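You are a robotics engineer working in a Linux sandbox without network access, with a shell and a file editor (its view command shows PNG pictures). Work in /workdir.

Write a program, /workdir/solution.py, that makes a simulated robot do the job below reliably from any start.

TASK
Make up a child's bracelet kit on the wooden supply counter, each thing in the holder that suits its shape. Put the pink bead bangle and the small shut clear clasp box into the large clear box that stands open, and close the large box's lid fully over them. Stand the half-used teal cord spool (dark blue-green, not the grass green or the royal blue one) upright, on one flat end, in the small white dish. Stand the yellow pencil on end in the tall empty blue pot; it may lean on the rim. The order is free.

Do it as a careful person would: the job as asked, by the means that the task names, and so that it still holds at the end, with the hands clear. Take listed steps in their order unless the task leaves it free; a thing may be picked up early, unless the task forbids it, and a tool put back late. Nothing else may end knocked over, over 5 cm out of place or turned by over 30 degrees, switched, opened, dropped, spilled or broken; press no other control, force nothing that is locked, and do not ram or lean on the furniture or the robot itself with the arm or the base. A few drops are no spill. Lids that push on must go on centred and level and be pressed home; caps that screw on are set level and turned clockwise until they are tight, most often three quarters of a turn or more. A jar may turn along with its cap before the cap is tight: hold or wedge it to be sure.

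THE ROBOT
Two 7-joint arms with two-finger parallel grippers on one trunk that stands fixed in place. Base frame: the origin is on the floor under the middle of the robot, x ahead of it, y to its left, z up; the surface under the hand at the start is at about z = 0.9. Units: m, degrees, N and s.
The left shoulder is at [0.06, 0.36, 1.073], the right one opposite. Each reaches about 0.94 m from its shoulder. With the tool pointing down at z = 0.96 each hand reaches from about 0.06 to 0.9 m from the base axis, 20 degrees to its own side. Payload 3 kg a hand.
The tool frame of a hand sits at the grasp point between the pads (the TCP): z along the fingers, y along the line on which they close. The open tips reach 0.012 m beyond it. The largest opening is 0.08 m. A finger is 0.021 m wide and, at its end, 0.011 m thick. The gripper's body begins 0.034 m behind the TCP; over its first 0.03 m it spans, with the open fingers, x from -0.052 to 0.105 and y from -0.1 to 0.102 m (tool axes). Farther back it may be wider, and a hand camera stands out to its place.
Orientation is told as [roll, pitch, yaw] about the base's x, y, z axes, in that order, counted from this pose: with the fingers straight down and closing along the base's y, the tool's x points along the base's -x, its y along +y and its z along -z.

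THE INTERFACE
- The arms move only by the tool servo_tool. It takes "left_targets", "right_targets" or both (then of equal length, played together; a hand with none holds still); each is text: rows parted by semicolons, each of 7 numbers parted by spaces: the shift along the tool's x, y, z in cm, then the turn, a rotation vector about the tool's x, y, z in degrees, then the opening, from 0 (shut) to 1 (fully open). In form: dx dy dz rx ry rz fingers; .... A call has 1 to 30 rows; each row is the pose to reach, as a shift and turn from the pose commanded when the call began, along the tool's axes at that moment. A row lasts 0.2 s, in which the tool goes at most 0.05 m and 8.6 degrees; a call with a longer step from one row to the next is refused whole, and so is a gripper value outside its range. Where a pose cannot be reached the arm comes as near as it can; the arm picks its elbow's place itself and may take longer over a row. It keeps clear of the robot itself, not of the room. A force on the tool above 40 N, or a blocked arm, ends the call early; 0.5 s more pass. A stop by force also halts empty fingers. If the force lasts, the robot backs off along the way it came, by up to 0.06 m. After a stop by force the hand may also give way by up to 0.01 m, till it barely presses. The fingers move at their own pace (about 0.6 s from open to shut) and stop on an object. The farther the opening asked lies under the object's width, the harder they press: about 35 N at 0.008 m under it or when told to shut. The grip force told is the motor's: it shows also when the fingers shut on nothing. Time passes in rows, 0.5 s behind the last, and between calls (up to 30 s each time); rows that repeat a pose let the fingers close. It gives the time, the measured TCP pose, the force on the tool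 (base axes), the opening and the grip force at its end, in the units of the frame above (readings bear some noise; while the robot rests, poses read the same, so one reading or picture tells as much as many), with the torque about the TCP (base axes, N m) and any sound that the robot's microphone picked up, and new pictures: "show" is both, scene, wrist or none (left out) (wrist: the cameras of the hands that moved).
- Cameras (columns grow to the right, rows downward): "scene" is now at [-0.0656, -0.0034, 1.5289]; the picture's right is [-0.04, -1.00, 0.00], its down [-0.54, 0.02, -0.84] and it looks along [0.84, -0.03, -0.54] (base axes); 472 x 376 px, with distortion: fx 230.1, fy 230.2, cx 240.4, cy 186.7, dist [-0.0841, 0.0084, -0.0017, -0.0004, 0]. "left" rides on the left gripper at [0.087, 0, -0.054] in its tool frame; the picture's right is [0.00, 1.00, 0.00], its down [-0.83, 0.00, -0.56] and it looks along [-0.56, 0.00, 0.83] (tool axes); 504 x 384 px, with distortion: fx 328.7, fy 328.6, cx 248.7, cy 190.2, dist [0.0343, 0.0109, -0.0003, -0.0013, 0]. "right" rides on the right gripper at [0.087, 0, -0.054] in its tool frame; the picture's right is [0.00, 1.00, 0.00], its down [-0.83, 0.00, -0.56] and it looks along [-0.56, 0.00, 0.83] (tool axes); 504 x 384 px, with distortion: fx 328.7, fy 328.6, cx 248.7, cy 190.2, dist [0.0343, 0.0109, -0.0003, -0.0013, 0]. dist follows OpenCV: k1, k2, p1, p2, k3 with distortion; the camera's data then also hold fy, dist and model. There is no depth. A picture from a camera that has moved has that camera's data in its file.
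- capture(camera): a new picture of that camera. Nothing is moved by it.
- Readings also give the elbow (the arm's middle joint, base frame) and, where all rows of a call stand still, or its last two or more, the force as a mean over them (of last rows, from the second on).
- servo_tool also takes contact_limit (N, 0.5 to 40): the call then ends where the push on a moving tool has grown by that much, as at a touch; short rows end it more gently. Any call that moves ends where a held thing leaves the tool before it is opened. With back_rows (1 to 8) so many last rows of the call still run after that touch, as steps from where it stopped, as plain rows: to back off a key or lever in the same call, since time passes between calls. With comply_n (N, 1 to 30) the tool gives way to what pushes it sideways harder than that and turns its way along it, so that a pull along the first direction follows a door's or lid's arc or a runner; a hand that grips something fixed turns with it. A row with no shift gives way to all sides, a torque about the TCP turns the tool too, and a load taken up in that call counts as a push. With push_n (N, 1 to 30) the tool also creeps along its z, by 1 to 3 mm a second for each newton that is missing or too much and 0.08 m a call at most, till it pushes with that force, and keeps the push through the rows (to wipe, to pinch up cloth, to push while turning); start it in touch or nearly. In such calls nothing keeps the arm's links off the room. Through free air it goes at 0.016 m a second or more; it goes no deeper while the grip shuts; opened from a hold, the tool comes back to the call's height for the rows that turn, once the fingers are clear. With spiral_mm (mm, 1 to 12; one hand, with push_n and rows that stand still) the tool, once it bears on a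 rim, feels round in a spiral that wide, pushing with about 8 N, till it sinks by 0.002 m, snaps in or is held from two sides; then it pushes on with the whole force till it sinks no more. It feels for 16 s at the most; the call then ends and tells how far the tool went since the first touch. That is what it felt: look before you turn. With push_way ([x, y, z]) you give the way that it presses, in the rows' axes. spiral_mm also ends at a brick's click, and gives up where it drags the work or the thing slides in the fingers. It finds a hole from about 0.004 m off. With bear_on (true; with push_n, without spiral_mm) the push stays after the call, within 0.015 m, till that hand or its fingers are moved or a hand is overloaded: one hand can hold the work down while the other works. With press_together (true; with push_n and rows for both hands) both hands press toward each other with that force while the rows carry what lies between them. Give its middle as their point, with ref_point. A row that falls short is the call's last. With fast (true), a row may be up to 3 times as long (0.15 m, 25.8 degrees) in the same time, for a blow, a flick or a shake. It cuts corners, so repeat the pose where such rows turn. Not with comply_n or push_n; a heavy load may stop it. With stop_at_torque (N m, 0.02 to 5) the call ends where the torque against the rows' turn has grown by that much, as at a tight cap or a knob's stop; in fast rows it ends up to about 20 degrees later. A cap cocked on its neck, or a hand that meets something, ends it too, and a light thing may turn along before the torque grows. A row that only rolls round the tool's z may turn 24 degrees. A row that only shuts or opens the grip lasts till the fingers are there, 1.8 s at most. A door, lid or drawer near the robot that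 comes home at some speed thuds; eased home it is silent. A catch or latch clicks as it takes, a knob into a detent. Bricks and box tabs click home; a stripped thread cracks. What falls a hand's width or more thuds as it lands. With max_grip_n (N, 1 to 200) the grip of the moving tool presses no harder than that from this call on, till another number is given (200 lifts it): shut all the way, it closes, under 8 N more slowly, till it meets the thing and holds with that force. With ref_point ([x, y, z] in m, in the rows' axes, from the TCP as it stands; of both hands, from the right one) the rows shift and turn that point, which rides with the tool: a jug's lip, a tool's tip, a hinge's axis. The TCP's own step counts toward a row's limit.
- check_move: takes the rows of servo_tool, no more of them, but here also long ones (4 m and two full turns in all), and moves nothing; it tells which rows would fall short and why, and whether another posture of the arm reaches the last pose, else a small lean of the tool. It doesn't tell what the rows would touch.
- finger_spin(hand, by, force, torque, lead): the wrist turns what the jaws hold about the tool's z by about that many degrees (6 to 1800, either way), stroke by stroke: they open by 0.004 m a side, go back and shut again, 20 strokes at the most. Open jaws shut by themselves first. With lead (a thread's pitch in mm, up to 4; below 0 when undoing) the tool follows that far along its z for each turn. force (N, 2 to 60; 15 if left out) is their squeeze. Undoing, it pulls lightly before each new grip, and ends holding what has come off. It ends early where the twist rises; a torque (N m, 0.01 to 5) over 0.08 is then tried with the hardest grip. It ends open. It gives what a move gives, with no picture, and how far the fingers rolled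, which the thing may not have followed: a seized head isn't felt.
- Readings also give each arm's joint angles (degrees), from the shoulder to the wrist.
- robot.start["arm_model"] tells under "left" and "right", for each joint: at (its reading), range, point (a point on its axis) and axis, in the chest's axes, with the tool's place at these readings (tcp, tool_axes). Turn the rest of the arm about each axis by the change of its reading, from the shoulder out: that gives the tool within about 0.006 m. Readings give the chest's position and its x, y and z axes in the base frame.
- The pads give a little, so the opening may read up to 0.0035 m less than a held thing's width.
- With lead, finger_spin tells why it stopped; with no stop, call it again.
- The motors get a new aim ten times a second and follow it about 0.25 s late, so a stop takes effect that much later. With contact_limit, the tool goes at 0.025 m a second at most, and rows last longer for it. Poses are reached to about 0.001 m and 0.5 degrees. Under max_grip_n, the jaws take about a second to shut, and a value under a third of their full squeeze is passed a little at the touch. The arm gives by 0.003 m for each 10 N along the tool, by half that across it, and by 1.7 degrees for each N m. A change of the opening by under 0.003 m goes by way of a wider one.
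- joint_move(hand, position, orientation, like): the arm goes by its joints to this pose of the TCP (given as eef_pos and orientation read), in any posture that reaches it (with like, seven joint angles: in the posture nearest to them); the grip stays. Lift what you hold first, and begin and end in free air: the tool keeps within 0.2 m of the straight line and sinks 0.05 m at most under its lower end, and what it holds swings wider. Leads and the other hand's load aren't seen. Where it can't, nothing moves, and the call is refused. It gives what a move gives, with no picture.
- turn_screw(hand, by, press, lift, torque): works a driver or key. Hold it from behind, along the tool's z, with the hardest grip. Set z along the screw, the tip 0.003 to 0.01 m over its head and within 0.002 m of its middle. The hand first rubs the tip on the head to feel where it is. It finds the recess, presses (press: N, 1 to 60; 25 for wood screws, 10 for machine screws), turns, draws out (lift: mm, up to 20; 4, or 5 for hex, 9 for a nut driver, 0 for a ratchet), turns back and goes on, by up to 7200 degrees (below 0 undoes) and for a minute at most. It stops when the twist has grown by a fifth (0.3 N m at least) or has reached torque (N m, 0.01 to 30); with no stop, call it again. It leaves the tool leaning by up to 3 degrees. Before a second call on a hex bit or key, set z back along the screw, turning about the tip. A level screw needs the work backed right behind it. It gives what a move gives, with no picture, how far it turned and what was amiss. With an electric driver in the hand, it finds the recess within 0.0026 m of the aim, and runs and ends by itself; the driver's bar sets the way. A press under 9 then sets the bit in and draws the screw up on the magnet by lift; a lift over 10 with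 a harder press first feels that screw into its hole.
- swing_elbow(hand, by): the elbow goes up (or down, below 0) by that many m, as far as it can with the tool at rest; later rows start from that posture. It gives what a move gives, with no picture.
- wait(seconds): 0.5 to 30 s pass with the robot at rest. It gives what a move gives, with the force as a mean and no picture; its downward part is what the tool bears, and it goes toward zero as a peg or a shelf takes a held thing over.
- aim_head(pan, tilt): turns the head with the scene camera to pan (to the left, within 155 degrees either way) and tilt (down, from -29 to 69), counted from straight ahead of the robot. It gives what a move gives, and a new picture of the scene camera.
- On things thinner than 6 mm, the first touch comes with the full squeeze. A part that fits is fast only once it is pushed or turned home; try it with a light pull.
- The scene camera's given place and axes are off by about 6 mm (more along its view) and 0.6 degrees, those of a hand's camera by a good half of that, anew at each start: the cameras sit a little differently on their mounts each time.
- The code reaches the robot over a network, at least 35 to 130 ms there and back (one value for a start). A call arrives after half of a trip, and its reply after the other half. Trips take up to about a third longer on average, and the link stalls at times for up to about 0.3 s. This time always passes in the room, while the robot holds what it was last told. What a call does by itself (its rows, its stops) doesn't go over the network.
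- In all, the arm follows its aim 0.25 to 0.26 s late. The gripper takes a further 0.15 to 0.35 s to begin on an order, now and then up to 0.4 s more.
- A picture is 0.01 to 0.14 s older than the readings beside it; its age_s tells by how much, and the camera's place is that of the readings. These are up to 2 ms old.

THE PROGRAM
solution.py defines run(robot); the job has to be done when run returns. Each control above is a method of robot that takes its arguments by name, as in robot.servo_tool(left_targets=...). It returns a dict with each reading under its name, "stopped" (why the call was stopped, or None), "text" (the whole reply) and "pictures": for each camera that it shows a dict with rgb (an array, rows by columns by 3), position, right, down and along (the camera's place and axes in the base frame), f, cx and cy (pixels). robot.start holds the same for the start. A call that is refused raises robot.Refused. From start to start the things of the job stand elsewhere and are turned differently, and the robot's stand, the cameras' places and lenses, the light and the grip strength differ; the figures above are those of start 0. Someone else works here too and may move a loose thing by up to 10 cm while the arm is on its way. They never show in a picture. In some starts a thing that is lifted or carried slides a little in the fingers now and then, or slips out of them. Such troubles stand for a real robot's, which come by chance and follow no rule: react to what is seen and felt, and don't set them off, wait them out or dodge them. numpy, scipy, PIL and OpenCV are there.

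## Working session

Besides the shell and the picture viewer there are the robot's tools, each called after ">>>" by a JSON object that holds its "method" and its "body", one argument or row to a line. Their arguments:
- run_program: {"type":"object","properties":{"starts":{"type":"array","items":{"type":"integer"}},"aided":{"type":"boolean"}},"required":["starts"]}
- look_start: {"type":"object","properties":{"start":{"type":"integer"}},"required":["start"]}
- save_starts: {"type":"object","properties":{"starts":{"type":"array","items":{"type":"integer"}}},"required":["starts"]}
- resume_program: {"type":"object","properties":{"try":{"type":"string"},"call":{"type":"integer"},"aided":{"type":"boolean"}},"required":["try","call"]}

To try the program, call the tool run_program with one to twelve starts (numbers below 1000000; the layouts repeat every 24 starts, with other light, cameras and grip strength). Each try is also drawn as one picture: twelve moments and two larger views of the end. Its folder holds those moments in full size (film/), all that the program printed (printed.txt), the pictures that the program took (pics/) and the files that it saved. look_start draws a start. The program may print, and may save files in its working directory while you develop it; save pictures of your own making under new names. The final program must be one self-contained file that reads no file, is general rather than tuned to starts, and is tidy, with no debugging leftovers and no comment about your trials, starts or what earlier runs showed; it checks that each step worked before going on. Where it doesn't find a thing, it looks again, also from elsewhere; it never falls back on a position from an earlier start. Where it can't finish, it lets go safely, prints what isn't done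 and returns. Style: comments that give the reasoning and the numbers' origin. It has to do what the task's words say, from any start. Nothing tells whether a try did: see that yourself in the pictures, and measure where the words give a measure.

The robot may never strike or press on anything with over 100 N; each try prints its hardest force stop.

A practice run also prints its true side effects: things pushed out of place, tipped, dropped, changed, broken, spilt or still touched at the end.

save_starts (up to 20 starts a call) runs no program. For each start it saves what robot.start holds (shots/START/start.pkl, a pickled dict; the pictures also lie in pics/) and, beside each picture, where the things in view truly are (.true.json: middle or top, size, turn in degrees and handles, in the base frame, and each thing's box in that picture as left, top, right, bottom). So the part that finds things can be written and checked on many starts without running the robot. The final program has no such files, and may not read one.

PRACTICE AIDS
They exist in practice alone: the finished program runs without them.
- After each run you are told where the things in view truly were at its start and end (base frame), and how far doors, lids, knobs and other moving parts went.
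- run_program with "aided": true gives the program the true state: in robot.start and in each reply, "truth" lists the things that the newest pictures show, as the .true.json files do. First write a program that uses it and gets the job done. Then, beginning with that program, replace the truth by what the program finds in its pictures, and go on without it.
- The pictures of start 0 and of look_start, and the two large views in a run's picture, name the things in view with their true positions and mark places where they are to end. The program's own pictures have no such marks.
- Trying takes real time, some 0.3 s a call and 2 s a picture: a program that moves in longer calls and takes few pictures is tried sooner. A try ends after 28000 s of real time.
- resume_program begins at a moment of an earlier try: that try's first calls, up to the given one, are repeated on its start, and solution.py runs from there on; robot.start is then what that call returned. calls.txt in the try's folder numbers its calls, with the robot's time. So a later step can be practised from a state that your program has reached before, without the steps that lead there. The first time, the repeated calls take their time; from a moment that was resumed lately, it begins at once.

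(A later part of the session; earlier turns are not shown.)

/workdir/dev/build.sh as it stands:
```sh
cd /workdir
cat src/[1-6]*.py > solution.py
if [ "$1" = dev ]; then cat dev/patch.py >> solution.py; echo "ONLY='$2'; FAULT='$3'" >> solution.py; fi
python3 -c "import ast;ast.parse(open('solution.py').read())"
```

```bash
cd /workdir; cp old/clean_050.py solution.py; cut -c1-200 runs/053_start72006/log.txt; paste <(cut -c1-30 runs/051_start72006/calls.txt) <(cut -c1-30 runs/053_start72006/calls.txt) | sed -n 18,150p | awk '{printf "%s %s %s | %s %s;  ", $1,$2,substr($4,1,2),$6,substr($8,1,2)} NR%6==0{print ""}'
```

```text
  1   1  survey 
 19  27    find -> v8 box True 0.98(1.02) err -2 -2 °-0 tilt 0/0 
 19  27    find -> v8 dish True 1.07(1.01) err -5 -3 °0 tilt 0/0 
 19  27    find -> v8 pot True 1.08(1.00) err 0 -3 °0 tilt 0/0 
 19  27    find -> v8 clasp True 1.12(1.01) err -1 -1 °1 tilt 0/0 
 19  27    find -> v8 bangle True 1.04(1.01) err -2 -0 °0 tilt 0/0 
 19  27    find -> v8 spool True 1.13(1.01) err -2 -3 °0 tilt 0/0 
 19  27    find -> v8 pencil True 0.17(0.97) 0.17(0.97) 1.04(1.01) err 0 -3 °-0 tilt 0/0 
 19  27   chart -> lid 100 head [-0.397  0.091  0.   ] 1.03(0.95) jar [0.893 0.206] bottle [ 0.922 -0.335] lamp [ 0.983 -0.71 ] cpu 28
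 20  27   choose -> clasp right  [ 0.591 -0.346  0.913 17.231  0.     0.   ] cpu 10
 22  62   track -> v9 clasp True 1.26(0.97) err 0 -1 °-0 tilt 0/0 
 24  63   track -> v10 clasp True 1.27(0.97) err -1 -1 °0 tilt 0/0 
 26  69    feel -> True left 5.1 mm 
 29  74   take -> True w 0.0448 
 33  83   read_hold -> v11 1.21(0.94) slide [0. 0. 0.] turn [0. 0. 0.] err -0 1 °-0 tilt 0/0 
 33  83   track -> v11 box True 1.24(0.66) err -1 1 °0 tilt 0/0 
 35  85   land [  0.735  -0.014   0.915 -81.932   0.      0.   ] 
 37  92    feel -> True left 4.0 mm 
 41  97    track -> v12 box True 1.21(0.67) err -1 1 °0 tilt 0/0 
 41  97    track -> v12 clasp True 1.23(0.97) err -1 1 °-0 tilt 0/0 
 41  97   land -> True 
 45 115    track -> v13 box True 1.14(0.61) err -1 1 °0 tilt 0/0 
 45 115    track -> v13 clasp True 1.24(0.97) err -2 1 °1 tilt 0/0 
 46 122    feel -> False left 1.5 mm 
 47 128     ~~ clasp box [0.735, -0.015, 0.906] [0.774, -0.015, 0.906] 91.0 0
 47 128    feel -> False left 0.7 mm 
 50 131    track -> v14 box True 1.20(0.67) err -0 1 °0 tilt 0/0 
 50 131    track -> v14 clasp True 1.21(0.97) err -1 2 °0 tilt 0/0 
 50 131   make_room -> room 0.023 
 51 131   choose -> bangle right  [ 0.71  -0.315  0.913 -0.     0.     0.   ] 
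 54 144   track -> v15 bangle True 1.09(0.97) err -1 -0 °0 tilt 0/0 
 56 146   track -> v16 bangle True 1.09(0.97) err -0 -1 °0 tilt 0/0 
 58 152    feel -> True left 5.5 mm 
 61 157   take -> True w 0.0100 
 65 166   read_hold -> v17 1.03(0.95) slide [0. 0. 0.] turn [0. 0. 0.] err -2 -1 °0 tilt 0/0 
 65 166   track -> v17 box True 1.15(0.67) err -1 1 °0 tilt 0/0 
 67 170   land [  0.723  -0.011   0.915 -88.595   0.      0.   ] 
 69 176    feel -> True left 4.6 mm 
 73 181    track -> v18 box True 1.16(0.67) err -1 1 °0 tilt 0/0 
 73 181    track -> v18 bangle True 1.06(0.97) err -0 0 °0 tilt 0/0 
 73 181   land -> True 
 73 181  swing_lid 10
 76 190   read_lid -> v19 True 100 1.24(0.97) true 100.2 
 77 196   feel -> False left 0.6 mm 
 79 206   SOUND heard: thud
 80 211   feel -> True left 13.3 mm 
 86 216   read_lid -> v20 True 2 1.37(0.97) true -0.0 
 86 216  swing_lid -> pressed True lid 2 
 88 224   choose -> spool left  [   0.689    0.169    0.944 -135.      22.627  -22.627] 
 91 230   track -> v21 spool True 1.06(0.55) err 1 -0 °0 tilt 0/0 
 93 232   track -> v22 spool True 1.04(0.55) err 1 -0 °0 tilt 0/0 
 95 238    feel -> False left 0.7 mm 
 97 244   take -> True w 0.0479 
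100 246   read_hold -> v23 1.01(0.76) slide [0. 0. 0.] turn [0. 0. 0.] err 2 0 °0 tilt 0/1 
100 246   track -> v23 dish True 1.12(0.83) err 1 0 °0 tilt 0/0 
102 249   land [   0.863    0.078    0.949 -168.       6.653  -31.301] 
104 256    feel -> True left 4.7 mm 
108 261    track -> v24 dish True 1.08(0.86) err 2 -0 °0 tilt 0/0 
108 261    track -> v24 spool True 1.02(0.55) err 2 -1 °0 tilt 0/0 
108 261   land -> True 
109 261   choose -> pencil left  [  0.531   0.181   0.915 -46.492  -8.703  -8.261] 
111 272   track -> v25 pencil True 1.05(0.97) err 2 -2 °-0 tilt 0/0 
112 274   ~~ pencil [0.572, 0.141, 0.904] [0.647, 0.118, 0.904] 134.0 0
113 274   ~~ pencil [0.647, 0.118, 0.904] [0.659, 0.114, 0.904] 134.0 0
113 274    find -> v26 pencil False 0.98(0.53) 0.92(0.51) 0.87(0.51) LOST 
113 274   track -> v26 pencil False  LOST 
115 277    find -> v27 pencil True 0.87(0.58) 1.06(0.81) err 1 -4 °-3 tilt 0/0 
115 277   track -> v27 pencil True  err 1 -4 °-3 tilt 0/0 
117 280   choose -> pencil left  [  0.62    0.155   0.915 -48.589  -9.     -7.938] 
119 286   track -> v28 pencil True 1.06(0.97) err 2 -2 °-1 tilt 0/0 
121 288   track -> v29 pencil True 1.04(0.97) err 3 -3 °-1 tilt 0/0 
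123 294    feel -> True left 5.3 mm 
126 299   take -> True w 0.0056 
130 309   read_hold -> v30  slide [0. 0. 0.] turn [0. 0. 0.] err 0 -1 °-1 tilt 88/89 
130 309   track -> v30 pot True 1.06(0.73) err -0 -4 °0 tilt 0/0 
132 311   land [  0.69    0.285   1.047 -91.098  78.336 -16.785] 
133 318    feel -> False left 0.6 mm 
134 324    feel -> True left 12.2 mm 
138 328   land -> True 
138 328   seek pencil
143 333     find -> v32 pencil False 1.11(0.97) LOST 
143 333    track -> v32 pencil False  LOST 
146 337     find -> v33 pencil False 0.83(0.97) 1.07(0.97) LOST 
146 337    track -> v33 pencil False  LOST 
146 337     find -> v33 pencil True 0.88(1.00) 1.11(0.97) 1.07(0.97) 1.09(1.00) err -2 -3 °-26 tilt 79/88 
146 337    track -> v33 pencil True  err -2 -3 °-26 tilt 79/88 
148 345  END cpu 110
18 27.1 se | 27.0 se;  19 29.4 ca | 28.5 ca;  20 59.5 ch | 58.6 ch;  21 62.6 se | 61.6 se;  22 62.7 ca | 61.7 ca;  23 64.6 se | 63.3 se;  
24 64.7 ca | 63.4 ca;  25 66.2 se | 64.6 se;  26 70.3 se | 68.7 se;  27 71.1 se | 69.5 se;  28 74.7 se | 73.1 se;  29 76.1 se | 74.5 se;  
30 78.2 ch | 75.6 ch;  31 81.8 se | 79.3 se;  32 85.2 se | 82.7 se;  33 85.2 ca | 82.8 ca;  34 88.1 ch | 84.2 ch;  35 89.0 se | 85.2 se;  
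36 89.8 se | 85.9 se;  37 96.3 se | 92.3 se;  38 97.1 se | 93.1 se;  39 98.7 se | 94.8 se;  40 100.7 se | 96.8 se;  41 100.7 ca | 96.9 ca;  
42 124.9 ch | 110.5 ch;  43 127.7 se | 113.2 se;  44 129.6 se | 115.0 se;  45 129.7 ca | 115.1 ca;  46 136.5 se | 121.9 se;  47 142.9 se | 128.3 se;  
48 143.6 se | 129.1 se;  49 145.2 se | 130.7 se;  50 145.3 ca | 130.8 ca;  51 156.2 ch | 137.4 ch;  52 160.2 se | 141.1 se;  53 163.2 se | 144.1 se;  
54 163.3 ca | 144.1 ca;  55 164.9 se | 145.9 se;  56 165.0 ca | 146.0 ca;  57 166.2 se | 147.4 se;  58 170.4 se | 151.5 se;  59 171.2 se | 152.3 se;  
60 174.4 se | 155.4 se;  61 175.8 se | 156.9 se;  62 178.3 ch | 158.5 ch;  63 182.1 se | 162.1 se;  64 185.5 se | 165.5 se;  65 185.6 ca | 165.6 ca;  
66 188.4 ch | 168.5 ch;  67 189.4 se | 169.5 se;  68 190.2 se | 170.2 se;  69 196.6 se | 176.5 se;  70 197.4 se | 177.3 se;  71 199.0 se | 179.1 se;  
72 200.9 se | 181.1 se;  73 201.0 ca | 181.2 ca;  74 205.8 ch | 185.8 ch;  75 210.4 se | 190.4 se;  76 210.4 ca | 190.4 ca;  77 216.0 se | 196.0 se;  
78 221.0 se | 201.0 se;  79 226.0 se | 206.0 se;  80 231.2 se | 211.1 se;  81 232.6 se | 212.5 se;  82 232.7 ch | 212.6 ch;  83 234.1 se | 214.0 se;  
84 234.3 ch | 214.2 ch;  85 236.3 se | 216.2 se;  86 236.3 ca | 216.2 ca;  87 245.1 se | 224.1 se;  88 245.1 ch | 224.2 ch;  89 248.2 se | 227.2 se;  
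90 251.2 se | 230.2 se;  91 251.2 ca | 230.3 ca;  92 253.5 se | 232.5 se;  93 253.6 ca | 232.6 ca;  94 255.3 se | 234.3 se;  95 258.9 se | 237.9 se;  
96 263.5 se | 242.5 se;  97 264.8 se | 243.8 se;  98 265.1 ch | 244.0 ch;  99 267.4 se | 246.4 se;  100 267.5 ca | 246.5 ca;  101 269.4 ch | 247.9 ch;  
102 270.4 se | 248.9 se;  103 271.4 se | 249.9 se;  104 278.4 se | 256.4 se;  105 279.2 se | 257.2 se;  106 281.0 se | 259.0 se;  107 283.4 se | 261.3 se;  
108 283.4 ca | 261.4 ca;  109 293.6 ch | 267.2 ch;  110 298.4 se | 272.1 se;  111 298.5 ca | 272.2 ca;  112 300.5 se | 273.9 se;  113 300.5 ca | 273.9 ca;  
114 301.9 se | 277.1 se;  115 305.9 se | 277.1 ca;  116 306.7 se | 279.6 se;  117 310.1 se | 284.7 ch;  118 311.4 se | 286.1 se;  119 313.1 ch | 286.1 ca;  
120 316.7 se | 288.1 se;  121 320.3 se | 288.1 ca;  122 320.3 ca | 289.6 se;  123 321.1 ch | 293.6 se;  124 322.1 se | 294.4 se;  125 328.5 se | 297.8 se;  
126 334.2 se | 299.2 se;  127 334.3 ca | 300.8 ch;  128 335.3 se | 304.8 se;  129 337.0 se | 308.6 se;  130 338.6 se | 308.6 ca;  131 338.9 ch | 310.1 ch;  
132 339.8 se | 311.1 se;  133 340.2 ch | 317.5 se;  134 343.2 se | 323.6 se;  135 343.2 ca | 323.6 ca;  136 344.4 ch | 324.8 se;  137 347.8 se | 326.6 se;  
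138 347.9 ca | 328.4 se;  139 352.7 se | 328.6 ch;  140 355.9 se | 329.6 se;  141 329.7 ch |  ;  142 332.7 se |  ;  143 332.8 ca |  ;  
144 333.5 ch |  ;  145 336.9 se |  ;  146 336.9 ca |  ;  147 341.8 se |  ;  148 345.0 se |  ;  
```

```bash
cd /workdir; cat > solution.py <<'E'
def run(robot):
    print(robot.start["stopped"])
    print(robot.start["text"][:900])
E
```

```text
(no output)
```

>>> {"method": "resume_program", "body": {
  "try": "051_start72006",
  "call": 104
}}

```text
start 72006: the program ran to its end; ended at 276 s after 0 calls; force stops 0; side effects: spool half is still touched; picture: runs/054_start72006/film.png
truly, at the start (base frame, m): bead bangle middle [0.712, -0.344, 0.904], turned -178.0 degrees; card box middle [0.728, -0.022, 0.918], turned -179.0 degrees; clasp box middle [0.592, -0.345, 0.904], turned -164.0 degrees; card box lid middle [0.729, -0.091, 0.991], turned to 100.1 degrees (shut 0.0, open 170.0); half-used cord spool middle [0.691, 0.172, 0.923], turned 61.0 degrees; sorting dish middle [0.862, 0.078, 0.916], turned -96.0 degrees; pencil middle [0.572, 0.141, 0.904], turned 134.0 degrees; spare tool pot middle [0.745, 0.299, 0.955], turned -168.0 degrees; lobster clasp middle [0.566, -0.341, 0.903], turned -156.0 degrees; clasp box lid middle [0.592, -0.345, 0.912], turned to -0.0 degrees (shut 0.0, open 170.0); lobster clasp middle [0.569, -0.351, 0.903], turned 7.0 degrees; lobster clasp middle [0.572, -0.362, 0.903], turned -177.0 degrees; bead jar lid middle [0.9, 0.21, 0.994], turned -90.0 degrees
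truly, at the end (base frame, m): bead bangle middle [0.696, -0.012, 0.906], turned 94.0 degrees; card box middle [0.728, -0.022, 0.918], turned -179.0 degrees; clasp box middle [0.773, -0.016, 0.906], turned 91.0 degrees; card box lid middle [0.728, -0.022, 0.939], turned to -0.0 degrees (shut 0.0, open 170.0); half-used cord spool middle [0.861, 0.078, 0.927], turned 27.0 degrees; sorting dish middle [0.862, 0.078, 0.916], turned -96.0 degrees; pencil middle [0.572, 0.141, 0.904], turned 134.0 degrees; spare tool pot middle [0.745, 0.299, 0.955], turned -168.0 degrees; clasp box lid middle [0.773, -0.016, 0.914], turned to -0.0 degrees (shut 0.0, open 170.0); bead jar middle [0.9, 0.21, 0.949], turned -90.0 degrees; bead jar lid middle [0.9, 0.21, 0.994], turned -90.0 degrees; cord spool middle [1.054, 0.109, 0.923], turned 118.0 degrees; royal blue cord spool middle [1.054, 0.039, 0.923], turned 137.0 degrees; top supply unit drawer middle [0.747, 0.07, 0.779], slid to 0.0 (shut 0.0, open 0.475); cord spool middle [1.051, 0.182, 0.923], turned 39.0 degrees; grass green cord spool middle [1.052, -0.029, 0.923], turned 35.0 degrees
truly, parts that move: card box lid turns from 0 (shut) to 170 (open) degrees: 100.1 at the start, -0 to 100.2 on the way, -0 at the end; clasp box lid turns from 0 (shut) to 170 (open) degrees: -0 at the start, -0 to -0 on the way, -0 at the end; supply cupboard door turns from 0 (shut) to 108 (open) degrees: 0 at the start, 0 to 0 on the way, 0 at the end; top supply unit drawer slides from 0 (shut) to 475 (open) mm: 0 at the start, 0 to 0 on the way, 0 at the end; second supply unit drawer slides from 0 (shut) to 475 (open) mm: 0 at the start, 0 to 0 on the way, 0 at the end
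stopped in row 30 (left hand): the force on the tool changed by as much as was asked; the commanded pose now lies on the row's line, as far along as the tool got
t: 276.0
left_eef_pos: [0.8631, 0.0789, 0.9488]
left_orientation: [0.0, 31.9, -168.2]
left_ft_force: [0.1, 0.3, 0.0]
left_moment: [-0.03, 0.0, -0.01]
left_grip_width: 0.0478
left_grasp_force: 17.5
left_joint angles: [19.7, 53.2, 2.3, 63.7, -29.8, 39.2, -128.1]
left_elbow: [0.344, 0.2547, 1.1974]
right_eef_pos: [0.3412, -0.4199, 1.2504]
right_orientation: [-0.2, 0.1, -0.2]
right_ft_force: [0.2, 0.3, -0.9]
right_moment: [0.01, -0.02, 0.01]
right_grip_width: 0.0001
right_grasp_force: 21.8
right_joint angles: [13.3, -49.9, -14.6, 133.0, -11.4, 96.0, 2.8]
right_elbow: [-0.1187, -0.4261, 1.3365]
left joints allow a turn about the tool's z of: [90.0, -280.0]
chest position: [-0.0001, 0.0001, 1.0731]
chest axes: [[1.0, 0.0, 0.0], [0.0, 1.0, 0.0], [0.0, 0.0, 1.0]]
head pan, tilt: [0.0, 39.9]
stopped in row 30 (left hand): the force on the tool changed by as much as was asked; the commanded pose n
```

```bash
cd /workdir; cp solution.py /tmp/probe.py; cp old/clean_050.py solution.py
```

```text
(no output)
```

```bash
cd /workdir; cat > solution.py <<'E'
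def run(robot):
    s = robot.start
    print(s["stopped"], s["left_eef_pos"], s["left_ft_force"], s["right_eef_pos"], s["right_ft_force"])
    print([l for l in s["text"].split("\n") if "hear" in l])
E
```

```text
(no output)
```

>>> {"method": "resume_program", "body": {
  "try": "051_start72006",
  "call": 126
}}

```text
start 72006: the program ran to its end; ended at 331 s after 0 calls; force stops 1, the hardest at 40 N; side effects: pencil is still touched; picture: runs/055_start72006/film.png
truly, at the start (base frame, m): bead bangle middle [0.712, -0.344, 0.904], turned -178.0 degrees; card box middle [0.728, -0.022, 0.918], turned -179.0 degrees; clasp box middle [0.592, -0.345, 0.904], turned -164.0 degrees; card box lid middle [0.729, -0.091, 0.991], turned to 100.1 degrees (shut 0.0, open 170.0); half-used cord spool middle [0.691, 0.172, 0.923], turned 61.0 degrees; sorting dish middle [0.862, 0.078, 0.916], turned -96.0 degrees; pencil middle [0.572, 0.141, 0.904], turned 134.0 degrees; spare tool pot middle [0.745, 0.299, 0.955], turned -168.0 degrees; lobster clasp middle [0.566, -0.341, 0.903], turned -156.0 degrees; clasp box lid middle [0.592, -0.345, 0.912], turned to -0.0 degrees (shut 0.0, open 170.0); lobster clasp middle [0.569, -0.351, 0.903], turned 7.0 degrees; lobster clasp middle [0.572, -0.362, 0.903], turned -177.0 degrees; bead jar lid middle [0.9, 0.21, 0.994], turned -90.0 degrees
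truly, at the end (base frame, m): bead bangle middle [0.696, -0.012, 0.906], turned 94.0 degrees; card box middle [0.728, -0.022, 0.918], turned -179.0 degrees; clasp box middle [0.773, -0.016, 0.906], turned 91.0 degrees; card box lid middle [0.728, -0.022, 0.939], turned to -0.0 degrees (shut 0.0, open 170.0); half-used cord spool middle [0.861, 0.077, 0.927], turned 27.0 degrees; sorting dish middle [0.862, 0.078, 0.916], turned -96.0 degrees; spare tool pot middle [0.745, 0.299, 0.955], turned -168.0 degrees; bead jar middle [0.9, 0.21, 0.949], turned -90.0 degrees; clasp box lid middle [0.773, -0.016, 0.914], turned to -0.0 degrees (shut 0.0, open 170.0); top supply unit drawer middle [0.747, 0.07, 0.779], slid to 0.0 (shut 0.0, open 0.475); cord spool middle [1.051, 0.182, 0.923], turned 39.0 degrees; cord spool middle [1.054, 0.109, 0.923], turned 118.0 degrees
truly, parts that move: card box lid turns from 0 (shut) to 170 (open) degrees: 100.1 at the start, -0 to 100.1 on the way, -0 at the end; clasp box lid turns from 0 (shut) to 170 (open) degrees: -0 at the start, -0 to -0 on the way, -0 at the end; top supply unit drawer slides from 0 (shut) to 475 (open) mm: 0 at the start, 0 to 0 on the way, 0 at the end; second supply unit drawer slides from 0 (shut) to 475 (open) mm: 0 at the start, 0 to 0 on the way, 0 at the end
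stopped in row 25 (left hand): the force on the tool changed by as much as was asked; the commanded pose now lies on the row's line, as far along as the tool got [0.6893, 0.2861, 1.0464] [0.1, 0.6, 0.1] [0.3413, -0.4199, 1.2504] [0.2, 0.3, -0.9]
[]
```

>>> {"method": "resume_program", "body": {
  "try": "051_start72006",
  "call": 115
}}

```text
start 72006: the program ran to its end; ended at 303 s after 0 calls; force stops 1, the hardest at 40 N; side effects: none; picture: runs/056_start72006/film.png
truly, at the start (base frame, m): bead bangle middle [0.712, -0.344, 0.904], turned -178.0 degrees; card box middle [0.728, -0.022, 0.918], turned -179.0 degrees; clasp box middle [0.592, -0.345, 0.904], turned -164.0 degrees; card box lid middle [0.729, -0.091, 0.991], turned to 100.1 degrees (shut 0.0, open 170.0); half-used cord spool middle [0.691, 0.172, 0.923], turned 61.0 degrees; sorting dish middle [0.862, 0.078, 0.916], turned -96.0 degrees; pencil middle [0.572, 0.141, 0.904], turned 134.0 degrees; spare tool pot middle [0.745, 0.299, 0.955], turned -168.0 degrees; lobster clasp middle [0.566, -0.341, 0.903], turned -156.0 degrees; clasp box lid middle [0.592, -0.345, 0.912], turned to -0.0 degrees (shut 0.0, open 170.0); lobster clasp middle [0.569, -0.351, 0.903], turned 7.0 degrees; lobster clasp middle [0.572, -0.362, 0.903], turned -177.0 degrees; bead jar lid middle [0.9, 0.21, 0.994], turned -90.0 degrees
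truly, at the end (base frame, m): bead bangle middle [0.696, -0.012, 0.906], turned 94.0 degrees; card box middle [0.728, -0.022, 0.918], turned -179.0 degrees; clasp box middle [0.773, -0.016, 0.906], turned 91.0 degrees; card box lid middle [0.728, -0.022, 0.939], turned to -0.0 degrees (shut 0.0, open 170.0); half-used cord spool middle [0.861, 0.077, 0.927], turned 27.0 degrees; sorting dish middle [0.862, 0.078, 0.916], turned -96.0 degrees; pencil middle [0.572, 0.141, 0.904], turned 134.0 degrees; spare tool pot middle [0.745, 0.299, 0.955], turned -168.0 degrees; top supply unit drawer middle [0.747, 0.07, 0.779], slid to 0.0 (shut 0.0, open 0.475); clasp box lid middle [0.773, -0.016, 0.914], turned to -0.0 degrees (shut 0.0, open 170.0); second supply unit drawer middle [0.747, 0.07, 0.635], slid to 0.0 (shut 0.0, open 0.475); bead jar middle [0.9, 0.21, 0.949], turned -90.0 degrees; bead jar lid middle [0.9, 0.21, 0.994], turned -90.0 degrees; bead tub middle [0.925, 0.325, 0.92], turned -90.0 degrees
truly, parts that move: card box lid turns from 0 (shut) to 170 (open) degrees: 100.1 at the start, -0 to 100.1 on the way, -0 at the end; clasp box lid turns from 0 (shut) to 170 (open) degrees: -0 at the start, -0 to -0 on the way, -0 at the end; top supply unit drawer slides from 0 (shut) to 475 (open) mm: 0 at the start, 0 to 0 on the way, 0 at the end; second supply unit drawer slides from 0 (shut) to 475 (open) mm: 0 at the start, 0 to 0 on the way, 0 at the end
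stopped in row 17 (left hand): the force on the tool passed its limit at 40 N (the readings are from after the stop); the commanded pose is now the measured one [0.5327, 0.1829, 0.9139] [-0.7, 1.1, 0.8] [0.3413, -0.4199, 1.2504] [0.3, 0.3, -0.9]
[]
```

>>> {"method": "resume_program", "body": {
  "try": "051_start72006",
  "call": 80
}}

```text
start 72006: the program ran to its end; ended at 230 s after 0 calls; force stops 0; side effects: none; picture: runs/057_start72006/film.png
truly, at the start (base frame, m): bead bangle middle [0.712, -0.344, 0.904], turned -178.0 degrees; card box middle [0.728, -0.022, 0.918], turned -179.0 degrees; clasp box middle [0.592, -0.345, 0.904], turned -164.0 degrees; card box lid middle [0.729, -0.091, 0.991], turned to 100.1 degrees (shut 0.0, open 170.0); half-used cord spool middle [0.691, 0.172, 0.923], turned 61.0 degrees; sorting dish middle [0.862, 0.078, 0.916], turned -96.0 degrees; pencil middle [0.572, 0.141, 0.904], turned 134.0 degrees; spare tool pot middle [0.745, 0.299, 0.955], turned -168.0 degrees; lobster clasp middle [0.566, -0.341, 0.903], turned -156.0 degrees; clasp box lid middle [0.592, -0.345, 0.912], turned to -0.0 degrees (shut 0.0, open 170.0); lobster clasp middle [0.569, -0.351, 0.903], turned 7.0 degrees; lobster clasp middle [0.572, -0.362, 0.903], turned -177.0 degrees; bead jar lid middle [0.9, 0.21, 0.994], turned -90.0 degrees
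truly, at the end (base frame, m): bead bangle middle [0.696, -0.012, 0.906], turned 94.0 degrees; card box middle [0.728, -0.022, 0.918], turned -179.0 degrees; clasp box middle [0.773, -0.016, 0.906], turned 91.0 degrees; card box lid middle [0.728, -0.022, 0.939], turned to -0.0 degrees (shut 0.0, open 170.0); half-used cord spool middle [0.691, 0.172, 0.923], turned 61.0 degrees; sorting dish middle [0.862, 0.078, 0.916], turned -96.0 degrees; pencil middle [0.572, 0.141, 0.904], turned 134.0 degrees; spare tool pot middle [0.745, 0.299, 0.955], turned -168.0 degrees; lobster clasp middle [0.762, 0.008, 0.905], turned 82.0 degrees; clasp box lid middle [0.773, -0.016, 0.914], turned to -0.0 degrees (shut 0.0, open 170.0); lobster clasp middle [0.772, 0.007, 0.905], turned -97.0 degrees; lobster clasp middle [0.783, 0.009, 0.905], turned 99.0 degrees; top supply unit drawer middle [0.747, 0.07, 0.779], slid to 0.0 (shut 0.0, open 0.475); bead jar middle [0.9, 0.21, 0.949], turned -90.0 degrees; bead jar lid middle [0.9, 0.21, 0.994], turned -90.0 degrees; second supply unit drawer middle [0.747, 0.07, 0.635], slid to 0.0 (shut 0.0, open 0.475)
truly, parts that move: card box lid turns from 0 (shut) to 170 (open) degrees: 100.1 at the start, -0 to 100.2 on the way, -0 at the end; clasp box lid turns from 0 (shut) to 170 (open) degrees: -0 at the start, -0 to -0 on the way, -0 at the end; supply cupboard door turns from 0 (shut) to 108 (open) degrees: 0 at the start, 0 to 0 on the way, 0 at the end; top supply unit drawer slides from 0 (shut) to 475 (open) mm: 0 at the start, 0 to 0 on the way, 0 at the end; second supply unit drawer slides from 0 (shut) to 475 (open) mm: 0 at the start, 0 to 0 on the way, 0 at the end
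stopped in row 24 (right hand): the force on the tool changed by as much as was asked; the commanded pose now lies on the row's line, as far along as the tool got [0.3386, 0.4196, 1.25] [0.1, 0.5, -0.5] [0.7261, 0.0079, 0.9521] [0.1, 0.2, 0.3]
[]
```

```bash
cd /workdir; cp solution.py /tmp/probe.py; cp old/clean_050.py solution.py
```

```text
(no output)
```

```bash
cd /workdir; cmp solution.py old/clean_050.py && echo same; ls runs/*/log.txt | wc -l; grep -H "passed its limit" runs/*/log.txt | cut -c1-170 | tail -30; grep -h "stride = np.clip" old/*.py | sort | uniq -c; ls old
```

```text
same
132
runs/016_start79/log.txt: 27  60     STOP 1 N stopped in row 10 (left hand): the force on the tool passed its limit at 40 N (the readings are from after the stop); the co
      5         stride = np.clip(np.linalg.norm(pose[:3] - self.aim[:3]) / 29, 0.0015, 0.003)
aided_sight.py
clean_018.py
clean_040.py
clean_043.py
clean_048.py
clean_050.py
offplan.py
src_043
src_v1
vis.py
```

```bash
cd /workdir; sh dev/build.sh; cmp solution.py old/clean_050.py && echo same; wc -l solution.py; grep -n -i -E "truth|open\(|pickle|\.save|imwrite|np\.load|start [0-9]|trial|earlier run|debug|TODO" solution.py; grep -n "^import\|^from" solution.py; grep -n "print(" solution.py; sed -n 1,30p solution.py
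```

```text
same
1844 solution.py
1396:        # The fingers' side is 12 mm from their middle; they start 8 mm off and stop 3 mm early.
12:import functools
13:import heapq
14:import itertools
15:from collections import namedtuple
17:import cv2
18:import numpy as np
19:from scipy.ndimage import maximum_filter
20:from scipy.spatial.transform import Rotation
1622:            print(f"The {hold.name} slipped out of the fingers.")
1833:                print(f"A move was refused: {refusal}")
1840:        print("Not done: " + "; ".join(missing) + "." if missing else "The kit is made up.")
"""Make up the bracelet kit: clasp box and bangle into the large box, lid shut, spool
into the dish, pencil into the pot.

Things are found by fitting their known shapes to the pictures.  Each move is chosen from
many candidates by the arm's reach and by its distance from all that stands on the counter.
A thing is looked at again right before it is gripped, a holder and the held thing right
before it is set down, and each result once the hand has let go.

Units: m, degrees, N.  A "pose" of a hand is (x, y, z, yaw, lean about x, lean about y); its
yaw is not wrapped, so that a blend of two poses turns the wrist the way its last joint allows.
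"""
import functools
import heapq
import itertools
from collections import namedtuple

import cv2
import numpy as np
from scipy.ndimage import maximum_filter
from scipy.spatial.transform import Rotation

# ------------------------------------------------------------------ sizes and geometry

TABLE = 0.9                               # the counter's top; grips on flat things feel for it
COUNTER = np.array([[0.38, -0.85], [1.08, 0.48]])   # corners of the area that is searched

# The things, measured from pictures at known distances.
BOX = np.array([0.150, 0.111, 0.036])     # large box; its hinge runs along the +y rim
BOX_INNER = np.array([0.073, 0.0535])     # from its middle to the walls
BOX_FLOOR, LID_T = 0.002, 0.004           # thickness of its floor and of its lid
```

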